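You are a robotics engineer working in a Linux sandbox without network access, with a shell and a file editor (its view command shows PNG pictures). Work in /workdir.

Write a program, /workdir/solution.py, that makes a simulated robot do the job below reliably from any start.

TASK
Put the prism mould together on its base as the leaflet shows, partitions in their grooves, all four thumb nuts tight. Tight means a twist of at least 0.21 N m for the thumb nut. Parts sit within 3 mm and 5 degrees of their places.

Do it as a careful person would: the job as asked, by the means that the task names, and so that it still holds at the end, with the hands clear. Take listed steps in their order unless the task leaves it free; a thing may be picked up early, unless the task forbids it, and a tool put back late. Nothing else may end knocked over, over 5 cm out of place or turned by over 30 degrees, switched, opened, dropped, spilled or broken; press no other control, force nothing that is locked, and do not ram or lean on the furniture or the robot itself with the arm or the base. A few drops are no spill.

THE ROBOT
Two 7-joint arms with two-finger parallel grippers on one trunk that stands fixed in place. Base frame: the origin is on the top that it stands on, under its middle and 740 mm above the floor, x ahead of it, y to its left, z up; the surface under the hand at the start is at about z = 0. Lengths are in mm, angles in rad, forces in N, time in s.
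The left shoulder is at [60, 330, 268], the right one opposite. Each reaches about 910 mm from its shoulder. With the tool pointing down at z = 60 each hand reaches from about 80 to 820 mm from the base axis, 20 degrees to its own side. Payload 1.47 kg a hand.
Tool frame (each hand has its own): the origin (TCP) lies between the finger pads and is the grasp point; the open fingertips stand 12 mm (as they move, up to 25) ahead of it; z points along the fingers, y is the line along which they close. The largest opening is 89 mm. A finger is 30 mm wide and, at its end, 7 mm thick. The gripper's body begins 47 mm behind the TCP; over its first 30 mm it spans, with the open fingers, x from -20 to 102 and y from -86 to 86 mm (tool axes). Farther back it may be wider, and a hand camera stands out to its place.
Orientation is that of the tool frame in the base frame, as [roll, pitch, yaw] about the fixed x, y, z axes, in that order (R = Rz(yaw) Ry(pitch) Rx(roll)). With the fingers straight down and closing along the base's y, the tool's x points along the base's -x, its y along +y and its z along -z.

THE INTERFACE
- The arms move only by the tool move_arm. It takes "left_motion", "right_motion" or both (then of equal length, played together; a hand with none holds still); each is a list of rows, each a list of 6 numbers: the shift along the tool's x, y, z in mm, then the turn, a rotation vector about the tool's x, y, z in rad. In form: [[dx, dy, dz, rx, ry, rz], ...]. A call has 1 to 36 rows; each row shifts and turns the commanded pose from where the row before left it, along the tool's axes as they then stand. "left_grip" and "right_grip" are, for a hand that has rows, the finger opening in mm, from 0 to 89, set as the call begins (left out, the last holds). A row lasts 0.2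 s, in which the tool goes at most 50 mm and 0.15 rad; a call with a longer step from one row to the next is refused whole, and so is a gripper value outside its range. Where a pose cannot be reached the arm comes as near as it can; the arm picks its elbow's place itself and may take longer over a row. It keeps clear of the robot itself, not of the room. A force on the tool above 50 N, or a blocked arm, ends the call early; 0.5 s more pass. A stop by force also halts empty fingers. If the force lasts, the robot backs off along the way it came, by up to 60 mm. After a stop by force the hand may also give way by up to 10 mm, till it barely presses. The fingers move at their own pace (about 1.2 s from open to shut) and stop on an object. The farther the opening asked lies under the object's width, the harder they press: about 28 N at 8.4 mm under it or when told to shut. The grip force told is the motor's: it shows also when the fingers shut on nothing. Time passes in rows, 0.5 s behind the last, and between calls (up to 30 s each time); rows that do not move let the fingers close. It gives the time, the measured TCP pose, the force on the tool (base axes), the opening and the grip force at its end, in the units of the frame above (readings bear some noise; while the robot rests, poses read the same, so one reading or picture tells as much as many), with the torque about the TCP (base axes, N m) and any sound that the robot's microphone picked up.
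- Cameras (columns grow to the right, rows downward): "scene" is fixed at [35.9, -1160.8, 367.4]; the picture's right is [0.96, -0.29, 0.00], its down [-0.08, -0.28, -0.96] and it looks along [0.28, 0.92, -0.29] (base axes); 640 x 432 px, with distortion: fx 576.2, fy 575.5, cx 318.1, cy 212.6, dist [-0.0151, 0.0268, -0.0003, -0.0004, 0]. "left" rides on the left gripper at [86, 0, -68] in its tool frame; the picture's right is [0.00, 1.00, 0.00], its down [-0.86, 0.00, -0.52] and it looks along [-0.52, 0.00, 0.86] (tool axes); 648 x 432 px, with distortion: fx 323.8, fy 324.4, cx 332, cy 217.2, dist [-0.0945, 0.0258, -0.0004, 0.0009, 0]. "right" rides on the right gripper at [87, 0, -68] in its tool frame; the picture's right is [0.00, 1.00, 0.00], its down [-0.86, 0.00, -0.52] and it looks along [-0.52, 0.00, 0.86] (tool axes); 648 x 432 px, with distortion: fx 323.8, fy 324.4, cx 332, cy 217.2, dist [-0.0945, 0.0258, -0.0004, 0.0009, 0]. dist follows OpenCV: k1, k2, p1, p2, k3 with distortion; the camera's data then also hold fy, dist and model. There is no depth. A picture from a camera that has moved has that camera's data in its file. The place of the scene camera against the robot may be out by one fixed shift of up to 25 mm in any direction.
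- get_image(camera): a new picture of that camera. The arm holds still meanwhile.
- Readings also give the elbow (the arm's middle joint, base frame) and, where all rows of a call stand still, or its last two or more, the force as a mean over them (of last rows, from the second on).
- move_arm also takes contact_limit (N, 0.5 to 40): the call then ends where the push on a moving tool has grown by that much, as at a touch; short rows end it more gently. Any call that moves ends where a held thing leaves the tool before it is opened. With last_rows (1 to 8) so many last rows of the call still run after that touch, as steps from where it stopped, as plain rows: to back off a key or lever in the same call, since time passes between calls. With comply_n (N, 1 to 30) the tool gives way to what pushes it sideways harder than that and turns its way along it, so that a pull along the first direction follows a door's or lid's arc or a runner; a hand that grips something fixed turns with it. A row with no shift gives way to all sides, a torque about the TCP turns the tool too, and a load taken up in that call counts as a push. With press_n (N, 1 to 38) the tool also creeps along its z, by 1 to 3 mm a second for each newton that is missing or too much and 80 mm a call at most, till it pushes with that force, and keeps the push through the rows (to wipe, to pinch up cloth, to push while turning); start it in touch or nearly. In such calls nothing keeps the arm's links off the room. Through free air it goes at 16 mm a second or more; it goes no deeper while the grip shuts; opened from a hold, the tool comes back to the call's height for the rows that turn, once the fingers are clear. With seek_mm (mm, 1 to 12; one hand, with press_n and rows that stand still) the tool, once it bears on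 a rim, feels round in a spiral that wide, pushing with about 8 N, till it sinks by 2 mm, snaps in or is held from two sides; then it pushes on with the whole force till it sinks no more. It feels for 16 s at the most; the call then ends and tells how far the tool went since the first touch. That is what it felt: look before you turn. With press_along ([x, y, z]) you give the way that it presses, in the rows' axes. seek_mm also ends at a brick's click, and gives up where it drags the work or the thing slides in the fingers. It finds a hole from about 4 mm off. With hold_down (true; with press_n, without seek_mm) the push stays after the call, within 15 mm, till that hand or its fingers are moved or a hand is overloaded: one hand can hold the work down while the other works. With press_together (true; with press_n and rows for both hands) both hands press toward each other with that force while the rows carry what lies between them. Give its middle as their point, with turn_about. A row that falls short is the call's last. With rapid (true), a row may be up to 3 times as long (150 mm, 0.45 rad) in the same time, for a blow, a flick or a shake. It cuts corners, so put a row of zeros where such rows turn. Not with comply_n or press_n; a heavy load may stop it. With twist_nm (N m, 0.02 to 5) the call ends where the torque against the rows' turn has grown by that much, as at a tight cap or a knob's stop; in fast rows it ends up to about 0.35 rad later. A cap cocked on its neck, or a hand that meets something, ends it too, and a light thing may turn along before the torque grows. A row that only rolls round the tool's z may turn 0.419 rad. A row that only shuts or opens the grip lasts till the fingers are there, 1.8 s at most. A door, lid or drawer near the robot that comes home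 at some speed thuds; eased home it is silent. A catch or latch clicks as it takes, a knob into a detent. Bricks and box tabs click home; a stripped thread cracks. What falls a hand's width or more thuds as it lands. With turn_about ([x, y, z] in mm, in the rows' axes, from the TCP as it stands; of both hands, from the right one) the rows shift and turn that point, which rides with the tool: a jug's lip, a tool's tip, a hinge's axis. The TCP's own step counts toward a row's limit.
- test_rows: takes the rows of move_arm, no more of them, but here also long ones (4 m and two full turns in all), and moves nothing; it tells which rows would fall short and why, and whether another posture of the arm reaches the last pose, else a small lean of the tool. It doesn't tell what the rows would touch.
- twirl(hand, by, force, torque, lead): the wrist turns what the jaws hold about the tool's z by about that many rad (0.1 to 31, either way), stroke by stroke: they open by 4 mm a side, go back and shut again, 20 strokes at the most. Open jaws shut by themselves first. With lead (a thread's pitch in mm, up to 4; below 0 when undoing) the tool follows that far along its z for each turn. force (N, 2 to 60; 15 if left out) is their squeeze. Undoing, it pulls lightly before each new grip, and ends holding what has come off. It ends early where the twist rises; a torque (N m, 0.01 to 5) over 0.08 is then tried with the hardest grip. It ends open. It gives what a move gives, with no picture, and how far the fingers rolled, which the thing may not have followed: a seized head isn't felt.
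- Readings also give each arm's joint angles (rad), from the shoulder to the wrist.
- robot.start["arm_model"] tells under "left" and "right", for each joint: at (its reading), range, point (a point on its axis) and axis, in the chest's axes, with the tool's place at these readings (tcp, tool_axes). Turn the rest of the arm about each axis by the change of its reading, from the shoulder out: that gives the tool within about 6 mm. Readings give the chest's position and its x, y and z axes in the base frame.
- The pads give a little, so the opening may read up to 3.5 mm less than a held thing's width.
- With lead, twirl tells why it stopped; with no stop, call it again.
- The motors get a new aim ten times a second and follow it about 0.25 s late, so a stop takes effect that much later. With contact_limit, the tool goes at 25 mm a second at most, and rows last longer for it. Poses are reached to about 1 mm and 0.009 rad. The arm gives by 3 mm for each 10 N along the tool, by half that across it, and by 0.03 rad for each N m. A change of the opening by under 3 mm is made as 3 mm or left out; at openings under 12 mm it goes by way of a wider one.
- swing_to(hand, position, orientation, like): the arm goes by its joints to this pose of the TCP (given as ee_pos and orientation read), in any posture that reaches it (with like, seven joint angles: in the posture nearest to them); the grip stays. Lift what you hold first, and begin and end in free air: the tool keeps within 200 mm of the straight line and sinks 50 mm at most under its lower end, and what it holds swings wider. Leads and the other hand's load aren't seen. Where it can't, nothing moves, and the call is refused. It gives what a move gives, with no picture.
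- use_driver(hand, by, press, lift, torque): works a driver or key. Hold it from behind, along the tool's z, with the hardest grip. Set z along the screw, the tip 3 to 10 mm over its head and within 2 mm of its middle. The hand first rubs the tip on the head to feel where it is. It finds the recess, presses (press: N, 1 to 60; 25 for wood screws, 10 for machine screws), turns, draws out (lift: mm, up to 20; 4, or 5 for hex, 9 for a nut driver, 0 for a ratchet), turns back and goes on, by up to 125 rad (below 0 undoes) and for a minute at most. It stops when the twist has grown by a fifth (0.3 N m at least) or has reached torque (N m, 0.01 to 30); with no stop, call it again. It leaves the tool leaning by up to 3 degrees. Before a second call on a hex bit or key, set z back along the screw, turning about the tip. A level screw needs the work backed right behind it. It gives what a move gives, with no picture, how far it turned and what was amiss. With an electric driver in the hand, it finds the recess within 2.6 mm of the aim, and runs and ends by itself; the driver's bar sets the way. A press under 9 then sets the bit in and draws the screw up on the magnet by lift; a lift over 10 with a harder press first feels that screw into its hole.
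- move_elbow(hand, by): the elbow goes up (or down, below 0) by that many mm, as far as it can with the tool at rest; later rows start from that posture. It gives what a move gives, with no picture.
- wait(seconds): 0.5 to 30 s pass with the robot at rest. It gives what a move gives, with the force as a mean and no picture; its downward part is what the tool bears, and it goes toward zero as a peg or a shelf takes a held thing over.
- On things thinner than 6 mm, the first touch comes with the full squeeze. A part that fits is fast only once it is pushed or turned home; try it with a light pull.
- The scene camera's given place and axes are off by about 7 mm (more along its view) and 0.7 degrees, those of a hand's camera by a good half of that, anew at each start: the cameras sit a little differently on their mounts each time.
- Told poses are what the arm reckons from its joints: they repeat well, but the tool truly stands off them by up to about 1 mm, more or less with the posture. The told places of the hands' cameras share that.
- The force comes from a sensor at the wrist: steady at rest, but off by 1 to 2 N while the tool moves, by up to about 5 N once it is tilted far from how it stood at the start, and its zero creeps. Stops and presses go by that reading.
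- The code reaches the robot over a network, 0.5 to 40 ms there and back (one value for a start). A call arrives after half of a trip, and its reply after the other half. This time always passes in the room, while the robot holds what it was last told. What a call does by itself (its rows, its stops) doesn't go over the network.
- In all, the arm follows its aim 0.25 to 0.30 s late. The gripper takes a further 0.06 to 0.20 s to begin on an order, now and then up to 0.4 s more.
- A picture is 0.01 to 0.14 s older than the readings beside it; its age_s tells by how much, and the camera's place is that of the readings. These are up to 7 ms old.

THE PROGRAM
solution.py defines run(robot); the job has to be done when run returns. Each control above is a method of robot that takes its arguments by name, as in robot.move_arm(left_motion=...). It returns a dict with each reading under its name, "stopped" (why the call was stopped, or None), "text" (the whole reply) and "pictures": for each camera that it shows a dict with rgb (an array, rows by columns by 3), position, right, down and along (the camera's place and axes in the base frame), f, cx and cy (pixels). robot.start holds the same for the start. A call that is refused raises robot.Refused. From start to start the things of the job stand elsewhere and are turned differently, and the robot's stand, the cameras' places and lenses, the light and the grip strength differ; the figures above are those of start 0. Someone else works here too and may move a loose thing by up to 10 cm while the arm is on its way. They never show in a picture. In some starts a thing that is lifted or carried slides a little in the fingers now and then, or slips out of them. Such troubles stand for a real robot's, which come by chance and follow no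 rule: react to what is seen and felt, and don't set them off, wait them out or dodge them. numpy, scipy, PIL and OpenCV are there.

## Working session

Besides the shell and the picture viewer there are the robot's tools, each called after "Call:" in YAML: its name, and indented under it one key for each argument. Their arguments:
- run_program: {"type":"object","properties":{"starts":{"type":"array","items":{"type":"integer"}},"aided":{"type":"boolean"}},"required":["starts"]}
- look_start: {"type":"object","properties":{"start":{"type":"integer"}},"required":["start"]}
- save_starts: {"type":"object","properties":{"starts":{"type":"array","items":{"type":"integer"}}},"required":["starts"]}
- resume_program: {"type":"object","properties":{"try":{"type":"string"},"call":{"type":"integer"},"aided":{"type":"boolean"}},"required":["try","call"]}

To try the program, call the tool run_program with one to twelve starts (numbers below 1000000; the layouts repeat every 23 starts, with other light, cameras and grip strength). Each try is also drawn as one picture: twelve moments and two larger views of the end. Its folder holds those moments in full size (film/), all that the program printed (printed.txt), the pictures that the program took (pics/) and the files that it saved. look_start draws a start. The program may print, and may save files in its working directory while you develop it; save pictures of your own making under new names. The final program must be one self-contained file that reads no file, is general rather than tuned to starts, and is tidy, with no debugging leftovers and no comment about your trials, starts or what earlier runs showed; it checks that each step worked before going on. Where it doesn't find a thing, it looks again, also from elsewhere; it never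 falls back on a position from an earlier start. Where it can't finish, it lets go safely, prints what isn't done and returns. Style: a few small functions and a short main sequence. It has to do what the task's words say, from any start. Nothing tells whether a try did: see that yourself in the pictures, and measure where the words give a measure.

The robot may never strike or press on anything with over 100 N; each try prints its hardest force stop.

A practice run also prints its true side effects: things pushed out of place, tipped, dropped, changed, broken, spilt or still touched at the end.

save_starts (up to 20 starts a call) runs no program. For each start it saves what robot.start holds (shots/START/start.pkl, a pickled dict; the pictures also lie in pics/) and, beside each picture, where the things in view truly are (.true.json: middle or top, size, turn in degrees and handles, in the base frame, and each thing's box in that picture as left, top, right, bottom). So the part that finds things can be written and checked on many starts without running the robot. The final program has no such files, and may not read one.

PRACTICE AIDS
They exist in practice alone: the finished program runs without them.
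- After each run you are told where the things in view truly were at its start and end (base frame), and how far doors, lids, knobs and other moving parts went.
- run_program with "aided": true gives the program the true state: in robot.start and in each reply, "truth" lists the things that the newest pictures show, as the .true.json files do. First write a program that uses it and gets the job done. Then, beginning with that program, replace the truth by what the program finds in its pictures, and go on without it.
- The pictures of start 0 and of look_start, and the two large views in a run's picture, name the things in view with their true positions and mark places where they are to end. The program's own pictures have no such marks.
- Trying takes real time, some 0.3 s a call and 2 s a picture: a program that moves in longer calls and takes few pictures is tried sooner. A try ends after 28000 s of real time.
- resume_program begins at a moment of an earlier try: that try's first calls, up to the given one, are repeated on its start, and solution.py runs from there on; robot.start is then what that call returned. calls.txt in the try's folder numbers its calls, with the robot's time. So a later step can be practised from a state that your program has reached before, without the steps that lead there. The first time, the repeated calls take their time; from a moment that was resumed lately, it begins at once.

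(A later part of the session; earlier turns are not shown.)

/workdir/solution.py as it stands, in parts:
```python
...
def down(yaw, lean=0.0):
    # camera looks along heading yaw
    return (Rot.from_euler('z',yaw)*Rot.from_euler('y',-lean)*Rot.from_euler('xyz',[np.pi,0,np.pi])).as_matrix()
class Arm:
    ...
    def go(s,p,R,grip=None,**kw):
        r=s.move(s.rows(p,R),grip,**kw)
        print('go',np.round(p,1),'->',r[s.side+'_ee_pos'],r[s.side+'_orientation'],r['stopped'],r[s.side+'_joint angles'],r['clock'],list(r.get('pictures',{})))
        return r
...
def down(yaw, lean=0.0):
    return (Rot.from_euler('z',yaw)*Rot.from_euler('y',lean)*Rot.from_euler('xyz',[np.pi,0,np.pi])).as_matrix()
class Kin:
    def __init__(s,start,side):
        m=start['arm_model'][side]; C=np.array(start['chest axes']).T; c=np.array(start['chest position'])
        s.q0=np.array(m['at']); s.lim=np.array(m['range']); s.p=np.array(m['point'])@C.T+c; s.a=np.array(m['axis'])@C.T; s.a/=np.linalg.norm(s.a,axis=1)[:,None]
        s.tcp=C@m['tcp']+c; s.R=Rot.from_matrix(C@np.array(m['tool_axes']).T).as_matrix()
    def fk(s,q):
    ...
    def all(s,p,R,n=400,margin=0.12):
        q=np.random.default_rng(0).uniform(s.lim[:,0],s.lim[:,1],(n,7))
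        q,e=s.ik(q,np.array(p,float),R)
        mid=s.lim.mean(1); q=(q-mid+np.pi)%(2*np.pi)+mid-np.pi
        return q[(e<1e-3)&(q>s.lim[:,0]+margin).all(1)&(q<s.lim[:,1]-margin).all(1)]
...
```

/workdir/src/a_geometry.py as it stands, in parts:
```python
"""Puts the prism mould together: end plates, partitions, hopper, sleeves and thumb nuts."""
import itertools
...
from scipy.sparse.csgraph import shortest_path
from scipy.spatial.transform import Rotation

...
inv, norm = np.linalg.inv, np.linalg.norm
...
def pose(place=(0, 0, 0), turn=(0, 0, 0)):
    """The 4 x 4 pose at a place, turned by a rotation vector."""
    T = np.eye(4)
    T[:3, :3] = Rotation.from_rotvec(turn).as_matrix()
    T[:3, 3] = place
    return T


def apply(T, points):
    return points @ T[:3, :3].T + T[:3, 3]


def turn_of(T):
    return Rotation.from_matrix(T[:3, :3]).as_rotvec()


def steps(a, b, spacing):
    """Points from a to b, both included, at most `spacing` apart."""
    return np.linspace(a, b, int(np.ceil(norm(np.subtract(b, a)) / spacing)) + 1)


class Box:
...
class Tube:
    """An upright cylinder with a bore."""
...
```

View /workdir/v/a.png

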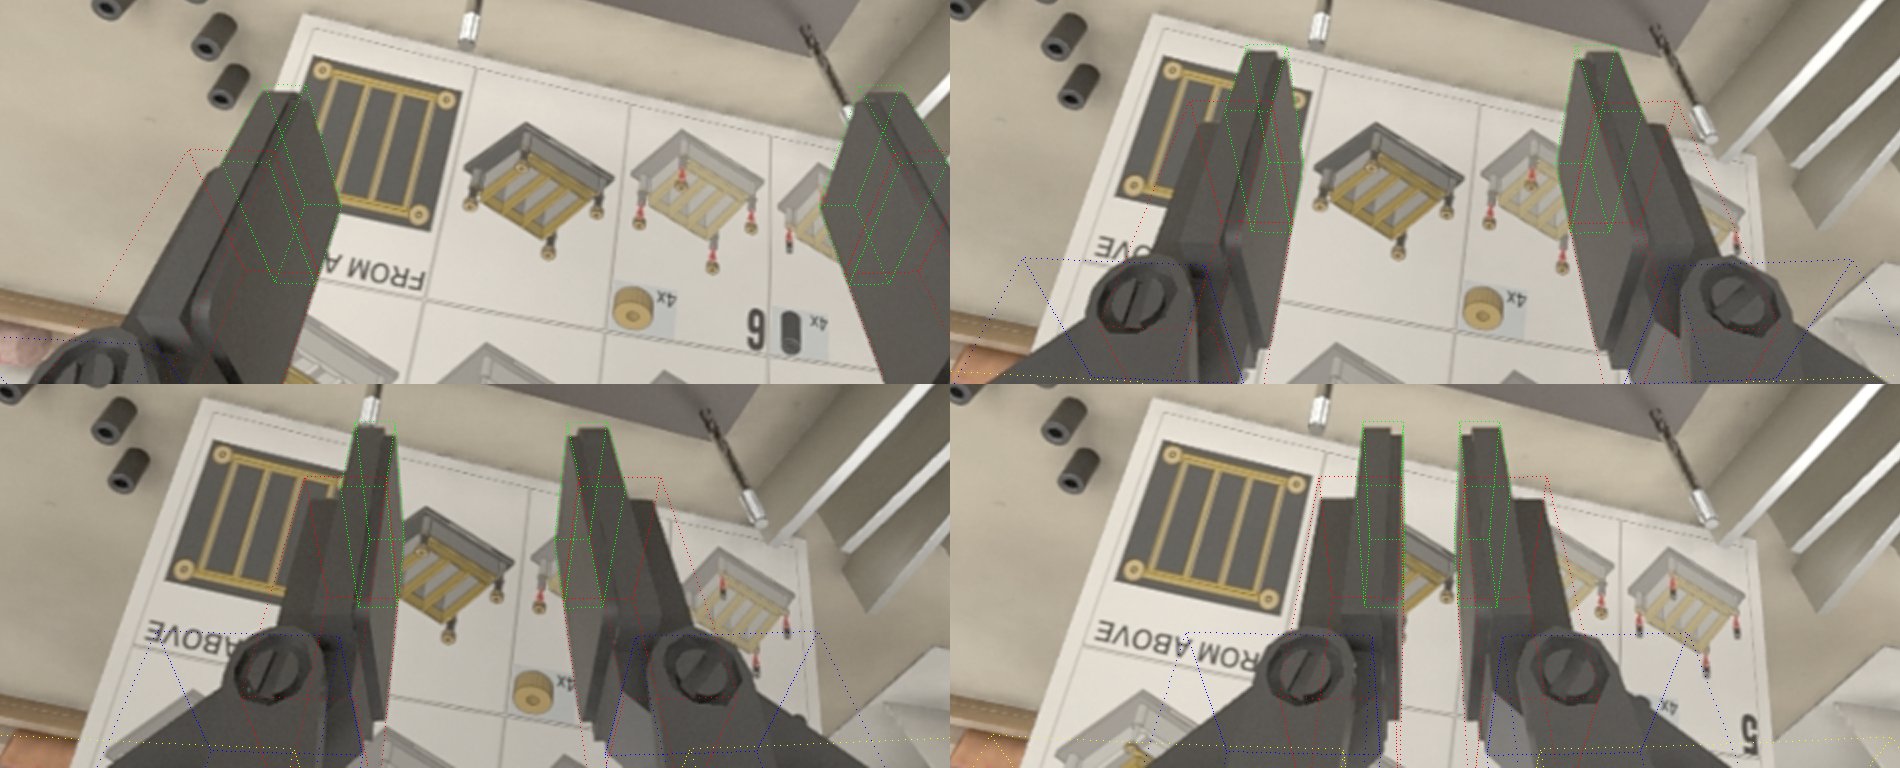

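```bash
cd /workdir; cat > src/b_shapes.py <<'E'


def downward(heading, lean=0.0, place=(0, 0, 0)):
    """A tool pose with the fingers down and the camera looking along `heading`; `lean` raises the camera."""
    return pose(place, heading * Z) @ pose(turn=lean * Y) @ pose(turn=np.pi * Y)


def moved(T, shift):
    return pose(shift) @ T


def between(A, B, count):
    """`count` poses on the straight way from A to B, with B but without A."""
    turn = turn_of(inv(A) @ B)
    return [moved(A, s * (B - A)[:3, 3]) @ pose(turn=s * turn) for s in np.arange(1, count + 1) / count]


# ---------------------------------------------------------------- the parts

class Shape:
    """A kind of thing, made of solids. Its origin is the middle of its underside."""

    def __init__(self, name, solids, colour=None, tops_only=True):
        self.name, self.solids, self.colour, self.tops_only = name, solids, colour, tops_only
        lo, hi = np.min([s.lo for s in solids], 0), np.max([s.hi for s in solids], 0)
        self.bounds, self.height = Box(*np.c_[lo, hi]), hi[2]
        self.cloud = np.vstack([e[:, :3] for s in solids for e in s.edges(1e4 * X, 8)])

    def distance(self, points):
        return np.min([s.distance(points) for s in self.solids], 0)

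    def crossed(self, points, rays):
        hit = self.bounds.crossed(points, rays)
        if hit.any():
            hit[hit] = np.any([s.crossed(points[hit], rays[hit]) for s in self.solids], 0)
        return hit

    def edges(self, eye):
        """The edge points that show well in a picture, without the seams between solids."""
        found = []
        for solid in self.solids:
            e = np.vstack(list(solid.edges(eye, 2.5)))
            if self.tops_only:
                e = e[(e[:, 2] > solid.hi[2] - 0.01) | ((e[:, 5] > 0.5) & (solid.hi[2] - solid.lo[2] > 50))]
            for other in self.solids:
                if other is not solid:
                    e = e[other.distance(e[:, :3]) > 0.5]
            found.append(e)
        return np.vstack(found)


class Thing:
    def __init__(self, shape, T):
        self.shape, self.pose = shape, T

    @property
    def place(self):
        return self.pose[:3, 3]


FLOOR, STUD_TOP = 12, 102
STUDS = [(96, 86), (-96, 86), (-96, -86), (96, -86)]
GROOVES = (-75, -25, 25, 75)
RIBS = np.reshape([-88] + [x + side for x in GROOVES for side in (-5.5, 5.5)] + [88], (-1, 2))

BASE = Shape('base', [Box((-118, 118), (-106, 106), (0, FLOOR))]
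             + [Tube(x, y, 4, (FLOOR, STUD_TOP - 0.6)) for x, y in STUDS], 'dark')
PLATE = Shape('end plate', [Box((-88, 88), (-5.9, 2), (0, 40))] + [Box(xs, (2, 5.9), (0, 40)) for xs in RIBS]
              + [Tube(x, 0, 8.8, zs, bore) for x in (-96, 96) for zs, bore in (((0, 39), 4.5), ((39, 40), 5.5))],
              'steel')
PARTITION = Shape('partition', [Box((-82.9, 82.9), (-4.9, 4.9), (0, 40))], 'steel')
HOPPER = Shape('hopper', [Box((x - 3, x + 3), (-80, 80), (0, 25)) for x in GROOVES]
               + [Box((-78, 78), (80 * s, 85 * s), (0, 25)) for s in (-1, 1)]
               + [Box((-86, 86), (80 * s, 92 * s), (0, 6)) for s in (-1, 1)]
               + [Tube(x, y, 10.9, (0, 6), 4.6) for x, y in STUDS], 'yellow')
SLEEVE = Shape('sleeve', [Tube(0, 0, 8.9, (0, 26), 4.4)], 'black', tops_only=False)
NUT = Shape('thumb nut', [Tube(0, 0, 13.7, (0, 16), 4.2)], 'brass', tops_only=False)
LEAFLET = Shape('leaflet', [Box((-215, 215), (y, 200), (0, 1.75 * y + 25)) for y in range(-5, 150, 12)], 'steel')
COLUMN = Shape('column', [Tube(0, 0, 64, (0, 14)), Tube(0, 0, 52, (14, 320))])
CAMERA = np.array([87, 0, -68])


def fingertip(opening):
    """How far the fingertips stand ahead of the TCP; their links swing forward as they close."""
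    return np.sqrt(55 ** 2 - (opening / 2 - 9) ** 2) - 30.5


def gripper(opening):
    tip, half = fingertip(opening), opening / 2
    solids = [Box((-43, 43), (-60, 60), (-160, -65)), Box((60, 108), (-26, 26), (-110, -51)),
              Box((30, 95), (-15, 15), (-160, -80))]
    for s in (-1, 1):
        solids += [Box((-15, 15), (s * half, s * (half + 7)), (tip - 17, tip)),
                   Box((-15, 15), (s * half, s * (half + 13)), (tip - 50, tip - 17)),
                   Box((-16, 16), (s * (half + 2), s * (half + 26)), (tip - 62, tip - 42)),
                   Box((-20, 20), (s * (half + 5), s * (half + 45)), (tip - 95, tip - 57))]
    return Shape('gripper', solids)
E
cat > src/c_vision.py <<'E'


# ---------------------------------------------------------------- seeing

def pixels(image, uv):
    uv = uv.astype(np.float32)
    return cv2.remap(image, uv[..., 0], uv[..., 1], cv2.INTER_LINEAR)


class View:
    """A picture of a hand's camera. `lens.error` corrects the camera's told place."""

    def __init__(self, picture, lens, fingers):
        self.data, self.lens, self.fingers = picture, lens, fingers
        axes = np.array([picture['right'], picture['down'], picture['along']]).T
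        self.told = pose(picture['position'], Rotation.from_matrix(axes).as_rotvec())
        self.image = cv2.GaussianBlur(picture['rgb'].astype(np.float32), (0, 0), 0.6)
        self.grain = np.median(norm(self.image[2:] - self.image[:-2], axis=2)) / 2

    @property
    def camera(self):
        return self.told @ self.lens.error

    def project(self, points):
        """The pixels of points given in the base frame; far off the picture for those out of view."""
        p = apply(inv(self.camera), points)
        k1, k2, p1, p2, k3 = self.data['dist']
        x, y = np.clip(np.moveaxis(p[..., :2] / np.maximum(p[..., 2:], 1e-3), -1, 0), -1.6, 1.6)
        r = x * x + y * y
        bend = 1 + r * (k1 + r * (k2 + r * k3))
        return np.stack([self.data['f'] * (x * bend + 2 * p1 * x * y + p2 * (r + 2 * x * x)) + self.data['cx'],
                         self.data['fy'] * (y * bend + 2 * p2 * x * y + p1 * (r + 2 * y * y)) + self.data['cy']], -1)

    def edges(self, thing, world):
        """The edge points of a thing (its own frame) that this view should show."""
        eye = self.camera[:3, 3]
        e = thing.shape.edges(apply(inv(thing.pose), eye))
        uv = self.project(apply(thing.pose, e[:, :3]))
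        e = e[((uv > 5) & (uv < np.array(self.image.shape[1::-1]) - 6)).all(1)]
        for other in [self.fingers, thing] + [t for t in world if t is not thing]:
            p = apply(inv(other.pose) @ thing.pose, e[:, :3])
            rays = apply(inv(other.pose), eye) - p
            e = e[~other.shape.crossed(p + 0.4 * rays / norm(rays, axis=1)[:, None], rays)]
        return e

    def trace(self, points, directions, reach):
        """Looks across each expected edge for the real one: the normals, offsets (px) and weights."""
        uv = self.project(points)
        along = self.project(points + 0.1 * directions) - uv
        along /= norm(along, axis=1)[:, None] + 1e-12
        normal = along[:, ::-1] * (1, -1)
        offsets = np.arange(-reach - 1, reach + 1.1, 0.5)
        line = uv[:, None] + offsets[:, None] * normal[:, None]
        profile = sum(pixels(self.image, line + k * along[:, None]) for k in (-1, 0, 1)) / 3
        slope = norm(profile[:, 2:] - profile[:, :-2], axis=2)
        before, peak, after = slope[:, :-2], slope[:, 1:-1], slope[:, 2:]
        strength = np.clip(peak - 2 * self.grain - 1, 0, None) * (peak > before) * (peak >= after)
        merit = strength / (strength + 15) * np.exp(-0.5 * (offsets[2:-2] / reach) ** 2)
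        best = np.arange(len(uv)), merit.argmax(1)
        bend = np.minimum(before - 2 * peak + after, -1e-6)[best]
        offset = offsets[2:-2][best[1]] + np.clip(0.25 * (before - after)[best] / bend, -0.3, 0.3)
        return normal, offset, strength[best] / (strength[best] + 8)

    def colour(self, name, known):
        """How much each pixel looks like a material (0 to 1), and which pixels no known thing explains."""
        image = cv2.GaussianBlur(self.image, (0, 0), 0.7) + 8
        blue = np.log(image[..., 2] / image[..., 0])
        light = np.log(image[..., :2].mean(2))
        free = np.ones(blue.shape, np.float32)
        for thing in [self.fingers] + list(known):
            for solid in thing.shape.solids:
                uv = self.project(apply(thing.pose, np.vstack(list(solid.edges(1e4 * X, 15)))[:, :3]))
                cv2.fillConvexPoly(free, cv2.convexHull(uv.round().astype(np.int32)), 0)
        blue, light = blue - self.lens.table[0], light - self.lens.table[1]
        cue = {'steel': (blue - 0.06) / 0.16, 'yellow': (-blue - 0.15) / 0.25,
               'brass': np.maximum((-blue - 0.12) / 0.2, (light - 0.3) / 0.2),
               'dark': np.minimum((-light - 0.25) / 0.25, (blue - 0.02) / 0.1),
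               'black': (-light - 0.55) / 0.35}[name]
        return cue.clip(0, 1) * free, free


class Lens:
    """What is learnt about a hand's camera: the error of its mount, and how it shows the table's colour."""

    def __init__(self):
        self.error, self.table, self.calibrated = np.eye(4), None, False

    def learn_table(self, views):
        image = np.vstack([cv2.blur(v.image, (7, 7))[:260:4, ::4].reshape(-1, 3) for v in views]) + 8
        blue, light = np.log(image[:, 2] / image[:, 0]), np.log(image[:, :2].mean(1))
        warm = blue < np.percentile(blue, 25) + 0.06
        self.table = np.median(blue[warm]), np.median(light[warm])


STANDING = (6, 6, 0.4, 0.002, 0.002, 0.08)


def fit(things, views, world, spread=STANDING, frame=None, reach=6, lens=None):
    """Moves the things as one until their edges lie on those in the views; gives the share of edges that do.

    `spread` is how far they may be off (shift, turn) in `frame`. With `lens`, its error is fitted too.
    """
    frame = things[0].pose if frame is None else frame
    spread = np.r_[spread, [4] * 3, [0.012] * 3] if lens else np.array(spread, float)
    total, share = np.zeros(len(spread)), 0.0
    schedule = [r for r in (reach, reach, 0.7 * reach, 0.5 * reach, 0.3 * reach) if r > 2.5] + [2.5, 2, 1.5, 1.5]
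    for count, reach in enumerate(schedule):
        if count in (0, len(schedule) - 3):
            marks = [(view, thing, view.edges(thing, world)) for view in views for thing in things]
            marks = [mark for mark in marks if len(mark[2])]
            if sum(len(mark[2]) for mark in marks) < 12:
                return 0.0
        rows, offsets, weights = [], [], []
        for view, thing, edges in marks:
            points = apply(thing.pose, edges[:, :3])
            normal, offset, weight = view.trace(points, edges[:, 3:] @ thing.pose[:3, :3].T, reach)
            uv = view.project(points)
            gain = np.stack([((view.project(points + 0.01 * d) - uv) * normal).sum(1) / 0.01 for d in (X, Y, Z)], 1)
            columns = []
            for sign, F in ((1, frame), (-1, view.camera))[:len(spread) // 6]:
                g = sign * gain @ F[:3, :3]
                columns += [g, np.cross(apply(inv(F), points), g)]
            rows.append(np.hstack(columns) * spread), offsets.append(offset), weights.append(weight)
        J, offset, weight = np.vstack(rows), np.concatenate(offsets), np.concatenate(weights)
        change = np.zeros(len(spread))
        for _ in range(5):
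            w = weight / (1 + ((offset - J @ change) / (0.3 * reach)) ** 2)
            change = np.linalg.solve((J.T * w) @ J + np.eye(len(spread)), (J.T * w) @ offset - total)
        share = np.mean((np.abs(offset - J @ change) < 1) * np.minimum(1, 3 * weight))
        total, change = total + change, change * spread
        for thing in things:
            thing.pose = frame @ pose(change[:3], change[3:6]) @ inv(frame) @ thing.pose
        if lens:
            lens.error = lens.error @ pose(change[6:9], change[9:])
    return share


def pattern(shape, cell):
    """Points (x, y, z, weight) on a shape's top, weighted up, and just around it, weighted down."""
    lo, hi = shape.bounds.lo - 30, shape.bounds.hi + 30
    x, y = (a.ravel() for a in np.meshgrid(np.arange(lo[0], hi[0], cell / 2), np.arange(lo[1], hi[1], cell / 2)))
    if shape is LEAFLET:
        points = np.c_[x, y, np.round(y / 50) * 50 * np.sqrt(3) + 5]
        level = (np.abs(y - np.round(y / 50) * 50) < 5) & (y > -10) & (y < 125)
        inside = level & (np.abs(x) < 205) & (y > 0)
        around = (level & (np.abs(x) > 215)) | ((y < -5) & (y > -24))
    else:
        z = FLOOR if shape is BASE else shape.height
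        points = np.c_[x, y, z + 0 * x]
        gap = shape.distance(points - 0.3 * Z)
        inside, around = gap < 0, (gap > 0.5 * cell) & (gap < 3 * cell)
        if shape is SLEEVE:
            around = (gap > 8) & (gap < 16)
    return np.vstack([np.c_[points[m], np.full(m.sum(), sign / m.sum())] for m, sign in ((inside, 1), (around, -1))])


def candidates(shape, views, known, middle, radius, count):
    """The likeliest poses of a shape standing within a radius of a place, by its colour, with their scores."""
    cell = {BASE: 4, LEAFLET: 8}.get(shape, 2)
    template = pattern(shape, cell)
    half = int(norm(template[:, :2], axis=1).max() / cell) + 2
    axis = np.arange(-radius // cell - half, radius // cell + half + 1) * cell
    grid = np.stack(np.meshgrid(middle[0] + axis, middle[1] + axis, [0.0]), -1)[:, :, 0]
    colours = [np.dstack(view.colour(shape.colour, known)) for view in views]
    maps = {}
    for z in np.unique(template[:, 2]):
        seen = sum(pixels(colour, view.project(grid + z * Z)) for view, colour in zip(views, colours))
        maps[z] = seen[..., 0] / np.maximum(seen[..., 1], 1)
    yaws = [0.0] if shape in (SLEEVE, NUT) else np.arange(0, (1 + (shape is LEAFLET)) * np.pi, 1.7 / half)
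    best, best_yaw = np.full(grid.shape[:2], -1.0), np.zeros(grid.shape[:2])
    for yaw in yaws:
        score = 0
        for z, image in maps.items():
            level = template[template[:, 2] == z]
            kernel = np.zeros((2 * half + 1,) * 2, np.float32)
            index = np.round(apply(pose(turn=yaw * Z), level[:, :3])[:, 1::-1] / cell).astype(int) + half
            np.add.at(kernel, tuple(index.T), level[:, 3])
            score = score + cv2.filter2D(image, -1, kernel, borderType=cv2.BORDER_CONSTANT)
        best_yaw[score > best], best = yaw, np.maximum(best, score)
    best[norm((grid - middle)[..., :2], axis=-1) > radius] = -1
    found = []
    while len(found) < count and best.max() > 0.25:
        peak = np.unravel_index(best.argmax(), best.shape)
        found.append((best[peak], pose(grid[peak], best_yaw[peak] * Z)))
        best[shape.bounds.distance(apply(inv(found[-1][1]), grid)) < 7] = -1
    return found
E
cat > src/d_arm.py <<'E'


# ---------------------------------------------------------------- the arm's kinematics

def segment_distance(points, a, b):
    along = np.clip(((points - a) * (b - a)).sum(-1) / ((b - a) ** 2).sum(-1), 0, 1)
    return norm(points - a - along[..., None] * (b - a), axis=-1)


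class Arm:
    """The joints of one arm; every method takes many postures (rows of joint angles) at once."""

    def __init__(self, start, side):
        model, chest = start['arm_model'][side], np.eye(4)
        chest[:3, :3], chest[:3, 3] = np.transpose(start['chest axes']), start['chest position']
        self.zero, (self.low, self.high) = np.array(model['at']), np.transpose(model['range'])
        self.points = apply(chest, np.array(model['point']))
        self.axes = np.array(model['axis']) @ chest[:3, :3].T
        self.axes /= norm(self.axes, axis=1)[:, None]
        self.tool = chest @ pose(model['tcp'], Rotation.from_matrix(np.transpose(model['tool_axes'])).as_rotvec())
        self.shoulder, self.foot = self.points[1], self.points[1] * (1, 1, 0)

    def forward(self, q):
        """The tool's poses, and a point on each joint's axis with that axis."""
        T, points, axes = np.tile(np.eye(4), (len(q), 1, 1)), [], []
        for point, axis, angle in zip(self.points, self.axes, (q - self.zero).T):
            points.append(T[:, :3, :3] @ point + T[:, :3, 3]), axes.append(T[:, :3, :3] @ axis)
            joint = np.tile(np.eye(4), (len(q), 1, 1))
            joint[:, :3, :3] = Rotation.from_rotvec(angle[:, None] * axis).as_matrix()
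            joint[:, :3, 3] = point - joint[:, :3, :3] @ point
            T = T @ joint
        return T @ self.tool, np.stack(points, 1), np.stack(axes, 1)

    def solve(self, q, goals, rounds):
        """Brings the tool to the goals by the least joint motion, as the robot does; tells where that worked."""
        for _ in range(rounds):
            T, points, axes = self.forward(q)
            J = np.concatenate([np.cross(axes, T[:, None, :3, 3] - points) / 300, axes], 2)
            turn = Rotation.from_matrix(goals[:, :3, :3] @ T[:, :3, :3].transpose(0, 2, 1)).as_rotvec()
            error = np.c_[(goals - T)[:, :3, 3] / 300, turn]
            change = (J @ np.linalg.solve(J.transpose(0, 2, 1) @ J + 1e-4 * np.eye(6), error[..., None]))[..., 0]
            q = q + change / np.maximum(1, 2 * np.abs(change).max(1))[:, None]
        return q, norm(error, axis=1) < 0.004

    def postures(self, goals, seeds):
        """Many postures with the elbow up for each goal: the postures, and the goal that each belongs to."""
        which = np.repeat(np.arange(len(goals)), seeds)
        q = np.random.default_rng(len(which)).uniform(self.low, self.high, (len(which), 7))
        q[:, 1], q[:, 3] = 0.4 * q[:, 1], 1.2 + 0.5 * q[:, 3]
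        q, reached = self.solve(q, np.array(goals)[which], 24)
        middle = (self.low + self.high) / 2
        q = (q - middle + np.pi) % (2 * np.pi) + middle - np.pi
        good = reached & (self.slack(q) > 0.05) & (self.forward(q)[1][:, 3, 2] > self.shoulder[2] + 40)
        return q[good], which[good]

    def slack(self, q):
        return np.minimum(q - self.low, self.high - q).min(1)

    def clearance(self, q, opening, load, tall):
        """How far the arm keeps from its own links, the trunk's post and the tall things' points."""
        T, points, axes = self.forward(q)
        balls = [(0, 0, z, 49) for z in (-250, -210, -170)] + [(92, 0, -75, 25), (-45, 0, -115, 16)]
        for s in (-1, 1):
            balls += [(0, 15 * s, -125, 53), (0, 15 * s, -85, 53), (0, s * opening / 2, 5, 24),
                      (0, s * (opening / 2 + 20), -45, 24)]
        balls = np.array(balls + [(*p, 10) for p in load])
        forearm = np.stack([points[:, 3] + s * (points[:, 5] - points[:, 3]) for s in (1, 0.8, 0.55, 0.3, 0)], 1)
        centres = np.concatenate([balls[:, :3] @ T[:, :3, :3].transpose(0, 2, 1) + T[:, None, :3, 3], forearm], 1)
        radii = np.r_[balls[:, 3], 50, 60, 60, 70, 80]
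        side, upper, neck = axes[:, 1:2], axes[:, 2:3], 0.45 * self.foot + 0.55 * self.shoulder
        links = [(self.foot, neck, 61), (neck, self.shoulder - 11 * side, 58),
                 (self.shoulder - 11 * side, self.shoulder + 57 * side, 58),
                 (self.shoulder + 57 * side, self.shoulder + 29 * side + 150 * upper, 50)]
        gaps = [(segment_distance(centres, a, b) - radii - r)[:, :-4].min(1) for a, b, r in links]
        gaps.append((norm(centres[..., :2], axis=-1) - radii - 65).min(1))
        if len(tall):
            arm = np.concatenate([centres[:, :3], forearm], 1)
            gaps.append(tall_distance(arm, tall).min(1) - 85)
        return np.min(gaps, 0)


def tall_distance(points, tall):
    return cKDTree(tall).query(points, distance_upper_bound=200)[0]
E
sed -i 's/^from scipy.spatial.transform import Rotation/from scipy.spatial import cKDTree\nfrom scipy.spatial.transform import Rotation/' src/a_geometry.py
cat > src/e_hand.py <<'E'


# ---------------------------------------------------------------- moving a hand

class Trouble(Exception):
    """A step didn't work."""


STILL = [0.0] * 6
TRAVEL_HEIGHT = 210


class Hand:
    """One arm with its gripper and camera. `world` lists the things known, `state` holds the newest readings."""

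    def __init__(self, robot, side, state, world):
        self.robot, self.side, self.state, self.world = robot, side, state, world
        self.arm, self.lens = Arm(robot.start, side), Lens()
        self.held, self.hold = None, None

    def read(self, name):
        return np.array(self.state[f'{self.side}_{name}'], float)

    @property
    def tool(self):
        return pose(self.read('ee_pos'), Rotation.from_euler('xyz', self.read('orientation')).as_rotvec())

    @property
    def opening(self):
        return float(self.read('gripper_width'))

    def call(self, control, **arguments):
        reply = getattr(self.robot, control)(**arguments)
        self.state.update(reply)
        if self.held:
            self.held.pose = self.tool @ self.hold
        return reply

    def play(self, rows, grip=None, **options):
        if grip is not None:
            options[f'{self.side}_grip'] = float(grip)
        return self.call('move_arm', **{f'{self.side}_motion': np.array(rows, float).tolist()}, **options)

    def rows(self, goals, step=35):
        rows, here = [], self.tool
        for goal in goals:
            count = int(max(norm((goal - here)[:3, 3]) / step, norm(turn_of(inv(here) @ goal)) / 0.13)) + 1
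            for there in between(here, goal, count):
                rows.append(np.r_[(inv(here) @ there)[:3, 3], turn_of(inv(here) @ there)])
                here = there
        return rows

    def move(self, *goals, grip=None):
        """Goes straight through the goals, in free air."""
        reply = self.play(self.rows(goals) + [STILL], grip)
        if reply['stopped'] or norm((self.tool - goals[-1])[:3, 3]) > 6:
            raise Trouble(f"the {self.side} hand didn't get there ({reply['stopped']})")

    def feel(self, goal, limit, step=5):
        """Goes slowly toward the goal; tells whether a touch ended the way."""
        return bool(self.play(self.rows([goal], step), contact_limit=limit)['stopped'])

    def grip(self, opening):
        self.play([STILL], np.clip(opening, 0, 89))

    def look(self):
        picture = self.robot.get_image(camera=self.side)['pictures'][self.side]
        return View(picture, self.lens, Thing(gripper(self.opening), self.tool))

    def points(self, *without):
        return np.vstack([apply(t.pose, t.shape.cloud) for t in self.world if t not in without + (self.held,)])

    def room(self, poses, opening, load=None, without=None):
        """The least gap that the gripper, and a load (shape, pose in the hand), leave to the table and things."""
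        cloud, least = self.points(without), 60.0
        bodies = [(gripper(opening), np.eye(4))] + ([load] if load else [])
        for T, (shape, hold) in itertools.product(poses, bodies):
            near = apply(inv(T @ hold), cloud)
            near = near[shape.bounds.distance(near) < least]
            least = min(least, shape.distance(near).min(initial=60), 6 * apply(T @ hold, shape.cloud)[:, 2].min())
        return least

    def clearance(self, q, opening, load):
        corners = list(itertools.product(*np.c_[load[0].bounds.lo, load[0].bounds.hi])) if load else []
        tall = [apply(t.pose, t.shape.cloud) for t in self.world if t.shape is LEAFLET]
        return self.arm.clearance(q, opening, apply(load[1], np.array(corners)) if load else [],
                                  np.vstack(tall) if tall else [])

    @property
    def load(self):
        return (self.held.shape, self.hold) if self.held else None

    def plan(self, routes, opening, loads=None, start=None, seeds=60):
        """Postures from which the arm can follow routes (lists of poses): (cost, route's number, posture)."""
        q, which = self.arm.postures([route[-1] for route in routes], seeds)
        dense = np.array([[route[-1]] + [T for a, b in zip(route[::-1], route[-2::-1]) for T in between(a, b, 4)]
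                          for route in routes])
        gap, slack = np.full(len(q), 40.0), np.full(len(q), 0.45)
        for goals in dense[which].transpose(1, 0, 2, 3):
            q, reached = self.arm.solve(q, goals, 4)
            slack = np.minimum(slack, np.where(reached, self.arm.slack(q), -1))
            for k in np.unique(which) if loads else [None]:
                mine = (which == k) | (k is None)
                gap[mine] = np.minimum(gap[mine], self.clearance(q[mine], opening, loads and loads[k]))
        way = np.abs(q - (self.read('joint angles') if start is None else start))
        low_elbow = np.maximum(0, 500 - self.arm.forward(q)[1][:, 3, 2])
        cost = 25 / (gap.clip(0) + 5) + 0.25 / slack.clip(0.01) + way @ (0.3, 0.2, 0.2, 0.1, 0.4, 0.3, 0.1) + low_elbow / 80
        return sorted(((c, k, p) for c, k, p, g, s in zip(cost, which, q, gap, slack) if g > 2 and s > 0.07),
                      key=lambda option: option[0])

    def clear_swing(self, a, b, floor):
        """Whether the joints can go evenly from one posture to another, with the tool near the straight line."""
        q = steps(a, b + 1e-9, 0.12)
        T = self.arm.forward(q)[0]
        place = T[:, :3, 3]
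        return (place[:, 2].min() > max(floor, min(place[0, 2], place[-1, 2]) - 42)
                and segment_distance(place, place[0], place[-1]).max() < 170
                and T[:, 2, 2].max() < (-0.55 if self.held else 0)
                and self.clearance(q, self.opening, self.load)[1:].min() > 0
                and self.room(T[1:-1], self.opening, self.load) > 18)

    def swing(self, goal, floor=0):
        """Takes the arm to a posture: directly, or by way of postures higher up. Tells whether it got there."""
        nodes, blocked = np.array([self.read('joint angles'), goal]), set()
        clear, here = set(), 0
        for attempt in range(400):
            length = np.abs(nodes[:, None] - nodes).max(2) + 0.3 * norm(nodes[:, None] - nodes, axis=2) + 0.5
            for leg in blocked:
                length[leg] = length[leg[::-1]] = 0
            after = shortest_path(length, indices=1, return_predecessors=True)[1]
            way = [here]
            while after[way[-1]] >= 0:
                way.append(after[way[-1]])
            if way[-1] != 1:
                if len(nodes) > 2:
                    return False
                nodes = np.vstack([nodes, self.waypoints(nodes)])
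                continue
            for leg in zip(way, way[1:]):
                if leg not in clear and not self.clear_swing(*nodes[list(leg)], floor):
                    blocked.add(leg)
                    break
                clear.add(leg)
            else:
                if not self.swing_directly(nodes[way[1]]):
                    blocked.add((here, way[1]))
                elif way[1] == 1:
                    return True
                else:
                    here = way[1]
        return False

    def waypoints(self, ends):
        """Free postures high above the way between two postures."""
        rng = np.random.default_rng(0)
        q = ends[0] + rng.uniform(-0.15, 1.15, (300, 1)) * (ends[1] - ends[0]) + rng.normal(0, 0.3, (300, 7))
        goals = self.arm.forward(q)[0]
        goals[:, 2, 3] = np.maximum(goals[:, 2, 3], rng.uniform(260, 420, len(q)))
        for T in goals:
            T[:3, :3] = pose(turn=rng.uniform(0, 1) * np.cross(T[:3, 2], -Z))[:3, :3] @ T[:3, :3]
        q, reached = self.arm.solve(q, goals, 8)
        return q[reached & (self.arm.slack(q) > 0.1) & (self.clearance(q, self.opening, self.load) > 25)][:50]

    def swing_directly(self, q):
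        T = self.arm.forward(q[None])[0][0]
        try:
            reply = self.call('swing_to', hand=self.side, position=T[:3, 3].tolist(), like=q.tolist(),
                              orientation=Rotation.from_matrix(T[:3, :3]).as_euler('xyz').tolist())
        except self.robot.Refused:
            return False
        if reply['stopped']:
            raise Trouble(f"the {self.side} arm was stopped on its way ({reply['stopped']})")
        return True

    def enter(self, routes, options, floor=0):
        """Swings to the start of the best route that the robot agrees it can follow; gives its number."""
        tried = []
        for _, k, q in options:
            if len(tried) < 6 and all(np.abs(q - old).max() > 0.35 for old in tried):
                tried.append(q)
                if self.swing(q, floor) and (len(routes[k]) == 1 or self.can_follow(routes[k][1:])):
                    return k
        raise Trouble(f'the {self.side} arm finds no way there')

    def can_follow(self, goals):
        rows = np.array(self.rows(goals)).tolist()
        return 'fall short' not in self.robot.test_rows(**{f'{self.side}_motion': rows})['text']

    def above(self, T):
        """Where a way down to a pose begins: at travel height, and not close to the arm's own column."""
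        out = (T[:3, 3] - self.arm.foot) * (1, 1, 0)
        return moved(T, max(20, TRAVEL_HEIGHT - T[2, 3]) * Z + out * max(0, 235 / norm(out) - 1))

    def look_at(self, spot, distance, headings=None, leans=(0.35, 0.0, -0.3), floor=0):
        """Takes a picture of a spot from the handiest side; None where it is out of reach."""
        ray, routes, price = np.array([-0.39, 0, 0.92]), [], []
        headings = np.arange(0, 6.2, np.pi / 4) if headings is None else headings
        for lean, heading in itertools.product(leans, headings):
            T = downward(heading, lean)
            T = moved(T, spot - T[:3, :3] @ (CAMERA + distance * ray))
            if self.room([T], 89) > 30:
                routes.append([T]), price.append(5 * abs(lean - leans[0]))
        options = sorted(((c + price[k], k, q) for c, k, q in self.plan(routes, 89, seeds=30)),
                         key=lambda option: option[0]) if routes else []
        try:
            self.enter(routes, options, floor)
        except Trouble:
            return None
        self.play([STILL])
        return self.look()

    def park(self):
        """Lifts the hand and takes it aside, away from the other arm."""
        self.move(moved(self.tool, max(5, 360 - self.tool[2, 3]) * Z))
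        aside = self.arm.foot + (190, np.sign(self.arm.foot[1]) * 260, 400)
        routes = [[downward(heading, 0, aside)] for heading in np.arange(0, 6.2, np.pi / 4)]
        self.enter(routes, self.plan(routes, 89, seeds=30), floor=300)
E
cat > src/f_job.py <<'E'


# ---------------------------------------------------------------- the job

class Job:
    def __init__(self, robot):
        state, self.world = dict(robot.start), []
        self.hands = [Hand(robot, side, state, self.world) for side in ('left', 'right')]
        self.world += [Thing(COLUMN, pose(hand.arm.foot)) for hand in self.hands] + [Thing(COLUMN, pose())]
        self.hand, self.base, self.mould = None, None, []

    def use(self, hand):
        """Makes this hand the working one, with the other out of its way."""
        if hand is not self.hand:
            if self.hand or norm(hand.tool[:3, 3] - hand.arm.foot) > 0:
                next(other for other in self.hands if other is not hand).park()
            hand.move(moved(hand.tool, max(5, 340 - hand.tool[2, 3]) * Z), grip=89)
            self.hand = hand
        return hand

    def find_base(self):
        """Looks over the table from high up, first between the hands, until the base and the leaflet are seen."""
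        first = sum(hand.tool[:3, 3] for hand in self.hands) / 2 * (1, 1, 0)
        spots = [np.array([x, y, 0.0]) for x in (300, 600) for y in (-600, -300, 0, 300, 600)]
        for spot in [first] + sorted(spots, key=lambda s: norm(s - first)):
            hand = self.use(min(self.hands, key=lambda h: norm(h.arm.foot - spot)))
            view = hand.look_at(spot, 470, floor=300)
            if view is None:
                continue
            hand.lens.learn_table([view])
            for score, T in candidates(BASE, [view], self.world, spot, 400, 2):
                base = Thing(BASE, T)
                if score > 0.6 and fit([base], [view], self.world, (8, 8, 4, 0.01, 0.01, 0.05), reach=8) > 0.5:
                    self.base = base
                    self.world.append(base), self.mould.append(base)
                    return
        raise Trouble('the base was not found')

    def survey(self):
        """Pictures of the table around the base."""
        spots = [apply(self.base.pose, np.array([x, y, 0])) for x, y in
                 ((0, 90), (0, -90), (-280, -110), (-280, 110), (280, 110), (280, -110))]
        views = [self.hand.look_at(spot, 440, floor=300) for spot in spots]
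        return [view for view in views if view]

    def calibrate(self):
        hand = self.hand
        first = np.arctan2(hand.tool[1, 0], hand.tool[0, 0]) + np.pi
        views = [hand.look_at(self.base.place, 330, first + turn + np.array([0, -0.3, 0.3]), leans)
                 for turn, leans in ((0, (0.6, 0.3)), (1.57, (0.1, 0.4)), (3.14, (0.5, 0.2)), (4.71, (0.1, 0.4)))]
        return [view for view in views if view]
E
cat > build.py <<'E'
import sys,glob
src=''.join(open(f).read() for f in sorted(glob.glob('/workdir/src/*.py')))
for extra in sys.argv[1:]: src+='\n\n'+open(extra).read()
open('/workdir/solution.py','w').write(src)
E
cat > dev/hooks.py <<'E'
import pickle as _pk, time as _tm, zlib as _zl
np.set_printoptions(suppress=True, linewidth=200, precision=2)
VIEWS=[]
_look=Hand.look
def look2(self):
    v=_look(self); v.no=len(VIEWS)
    VIEWS.append(dict(pic=v.data,side=self.side,tool=self.tool,opening=self.opening,error=self.lens.error.copy(),table=self.lens.table,clock=self.state['clock'],
        world=[(t.shape.name,t.pose.copy()) for t in self.world],held=self.held and self.world.index(self.held)))
    return v
Hand.look=look2
_sd=Hand.swing_directly
def sd2(self,q):
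    c=self.state['clock']; q0=self.read('joint angles'); ok=_sd(self,q)
    print('   swing',self.side,'ok' if ok else 'REFUSED',q,self.tool[:3,3].round(),'dev %.2f'%np.abs(self.read('joint angles')-q).max(),'dq %.2f t %.1f'%(np.abs(q-q0).max(),self.state['clock']-c)); return ok
Hand.swing_directly=sd2
def dump(**extra):
    _pk.dump(dict(views=VIEWS,**extra),open('views.pkl','wb'))
E
cat > dev/run_survey.py <<'E'
def run(robot):
    job=Job(robot); t=_tm.time(); marks={}
    try:
        job.find_base(); print('base',job.base.place,turn_of(job.base.pose),_tm.time()-t)
        job.use(min(job.hands,key=lambda h:norm(h.arm.foot-job.base.place)))
        marks['survey']=[v.no for v in job.survey()]; print(_tm.time()-t)
        for sy in (1,-1):
            T=job.base.pose@pose(turn=(sy<0)*np.pi*Z)@pose((0,170,0))
            if norm(T[:2,3]-job.hand.arm.foot[:2])>norm(job.base.place[:2]-job.hand.arm.foot[:2]): job.world.append(Thing(LEAFLET,T))
        marks['calib']=[v.no for v in job.calibrate()]; print(_tm.time()-t,marks)
    finally: dump(marks=marks,base=job.base and job.base.pose)
E
python3 build.py dev/hooks.py dev/run_survey.py; python3 -c "
import time;t=time.time();import solution;print(time.time()-t)
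from solution import *
import pickle
class R: start=pickle.load(open('shots/0/start.pkl','rb'))
j=Job(R);h=j.hands[1]
routes=[[downward(a,0.3,(300,-330,350))] for a in np.arange(0,6.2,.78)]
t=time.time();o=h.plan(routes,89,seeds=30);print(time.time()-t,len(o),o[:3])
t=time.time();print(h.clear_swing(h.read('joint angles'),o[0][2],300),time.time()-t)
print(downward(0,0.3).round(2))
"
```

```text
0.4614596366882324
0.030028343200683594 83 [(np.float64(1.810861826209546), np.int64(1), array([-0.6 , -0.73,  0.5 ,  2.21,  0.08,  1.76,  2.14])), (np.float64(1.816921666491147), np.int64(1), array([-0.36, -0.66,  0.37,  2.22, -0.01,  1.75,  2.27])), (np.float64(1.9482707200950253), np.int64(1), array([ 0.05, -0.61,  0.09,  2.21, -0.13,  1.77,  2.47]))]
True 0.005411863327026367
[[-0.96  0.   -0.3   0.  ]
 [ 0.    1.    0.    0.  ]
 [ 0.3   0.   -0.96  0.  ]
 [ 0.    0.    0.    1.  ]]
```

```bash
cd /workdir && ls -la . src dev && wc -l src/*.py dev/*.py && cat build.py
```

```text
.:
total 124
drwxr-xr-x  9 agent agent  4096 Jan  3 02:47 .
drwxr-xr-x 22 root  root   4096 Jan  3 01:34 ..
-rw-r--r--  1 agent agent   194 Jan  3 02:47 build.py
-rw-r--r--  1 agent agent   560 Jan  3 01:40 crop.py
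drwxr-xr-x  2 agent agent  4096 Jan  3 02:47 dev
-rw-r--r--  1 agent agent   586 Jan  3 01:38 mont.py
drwxr-xr-x  2 agent agent  4096 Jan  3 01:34 pics
drwxr-xr-x  9 agent agent  4096 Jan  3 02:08 runs
drwxr-xr-x 25 agent agent  4096 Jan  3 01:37 shots
-rw-r--r--  1 agent agent 38169 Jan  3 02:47 solution.py
drwxr-xr-x  2 agent agent  4096 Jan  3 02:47 src
drwxr-xr-x  3 agent agent  4096 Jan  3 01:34 start0
-rw-r--r--  1 agent agent   727 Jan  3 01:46 t1.py
-rw-r--r--  1 agent agent  1004 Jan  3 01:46 t2.py
-rw-r--r--  1 agent agent   805 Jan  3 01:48 t3.py
-rw-r--r--  1 agent agent   940 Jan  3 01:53 t4.py
-rw-r--r--  1 agent agent   603 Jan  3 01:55 t5.py
-rw-r--r--  1 agent agent  2629 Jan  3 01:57 t6.py
-rw-r--r--  1 agent agent  2000 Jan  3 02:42 t7.py
-rw-r--r--  1 agent agent  1210 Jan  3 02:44 t8.py
-rw-r--r--  1 agent agent   690 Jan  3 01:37 tab.py
drwxr-xr-x  2 agent agent  4096 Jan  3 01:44 v

dev:
total 40
drwxr-xr-x 2 agent agent 4096 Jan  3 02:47 .
drwxr-xr-x 9 agent agent 4096 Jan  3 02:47 ..
-rw-r--r-- 1 agent agent 1364 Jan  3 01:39 base0.py
-rw-r--r-- 1 agent agent  919 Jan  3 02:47 hooks.py
-rw-r--r-- 1 agent agent  759 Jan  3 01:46 kin0.py
-rw-r--r-- 1 agent agent 1776 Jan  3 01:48 kin1.py
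-rw-r--r-- 1 agent agent  256 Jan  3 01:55 m005.npy
-rw-r--r-- 1 agent agent  684 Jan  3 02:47 run_survey.py
-rw-r--r-- 1 agent agent 5127 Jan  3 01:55 v0.py

src:
total 56
drwxr-xr-x 2 agent agent  4096 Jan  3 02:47 .
drwxr-xr-x 9 agent agent  4096 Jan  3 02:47 ..
-rw-r--r-- 1 agent agent  4024 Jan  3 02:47 a_geometry.py
-rw-r--r-- 1 agent agent  4360 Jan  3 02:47 b_shapes.py
-rw-r--r-- 1 agent agent 10142 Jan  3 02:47 c_vision.py
-rw-r--r-- 1 agent agent  4806 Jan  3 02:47 d_arm.py
-rw-r--r-- 1 agent agent 10602 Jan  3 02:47 e_hand.py
-rw-r--r-- 1 agent agent  2628 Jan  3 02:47 f_job.py
   91 src/a_geometry.py
   97 src/b_shapes.py
  186 src/c_vision.py
   83 src/d_arm.py
  217 src/e_hand.py
   51 src/f_job.py
   28 dev/base0.py
   17 dev/hooks.py
   14 dev/kin0.py
   29 dev/kin1.py
   11 dev/run_survey.py
   82 dev/v0.py
  906 total
import sys,glob
src=''.join(open(f).read() for f in sorted(glob.glob('/workdir/src/*.py')))
for extra in sys.argv[1:]: src+='\n\n'+open(extra).read()
open('/workdir/solution.py','w').write(src)
```

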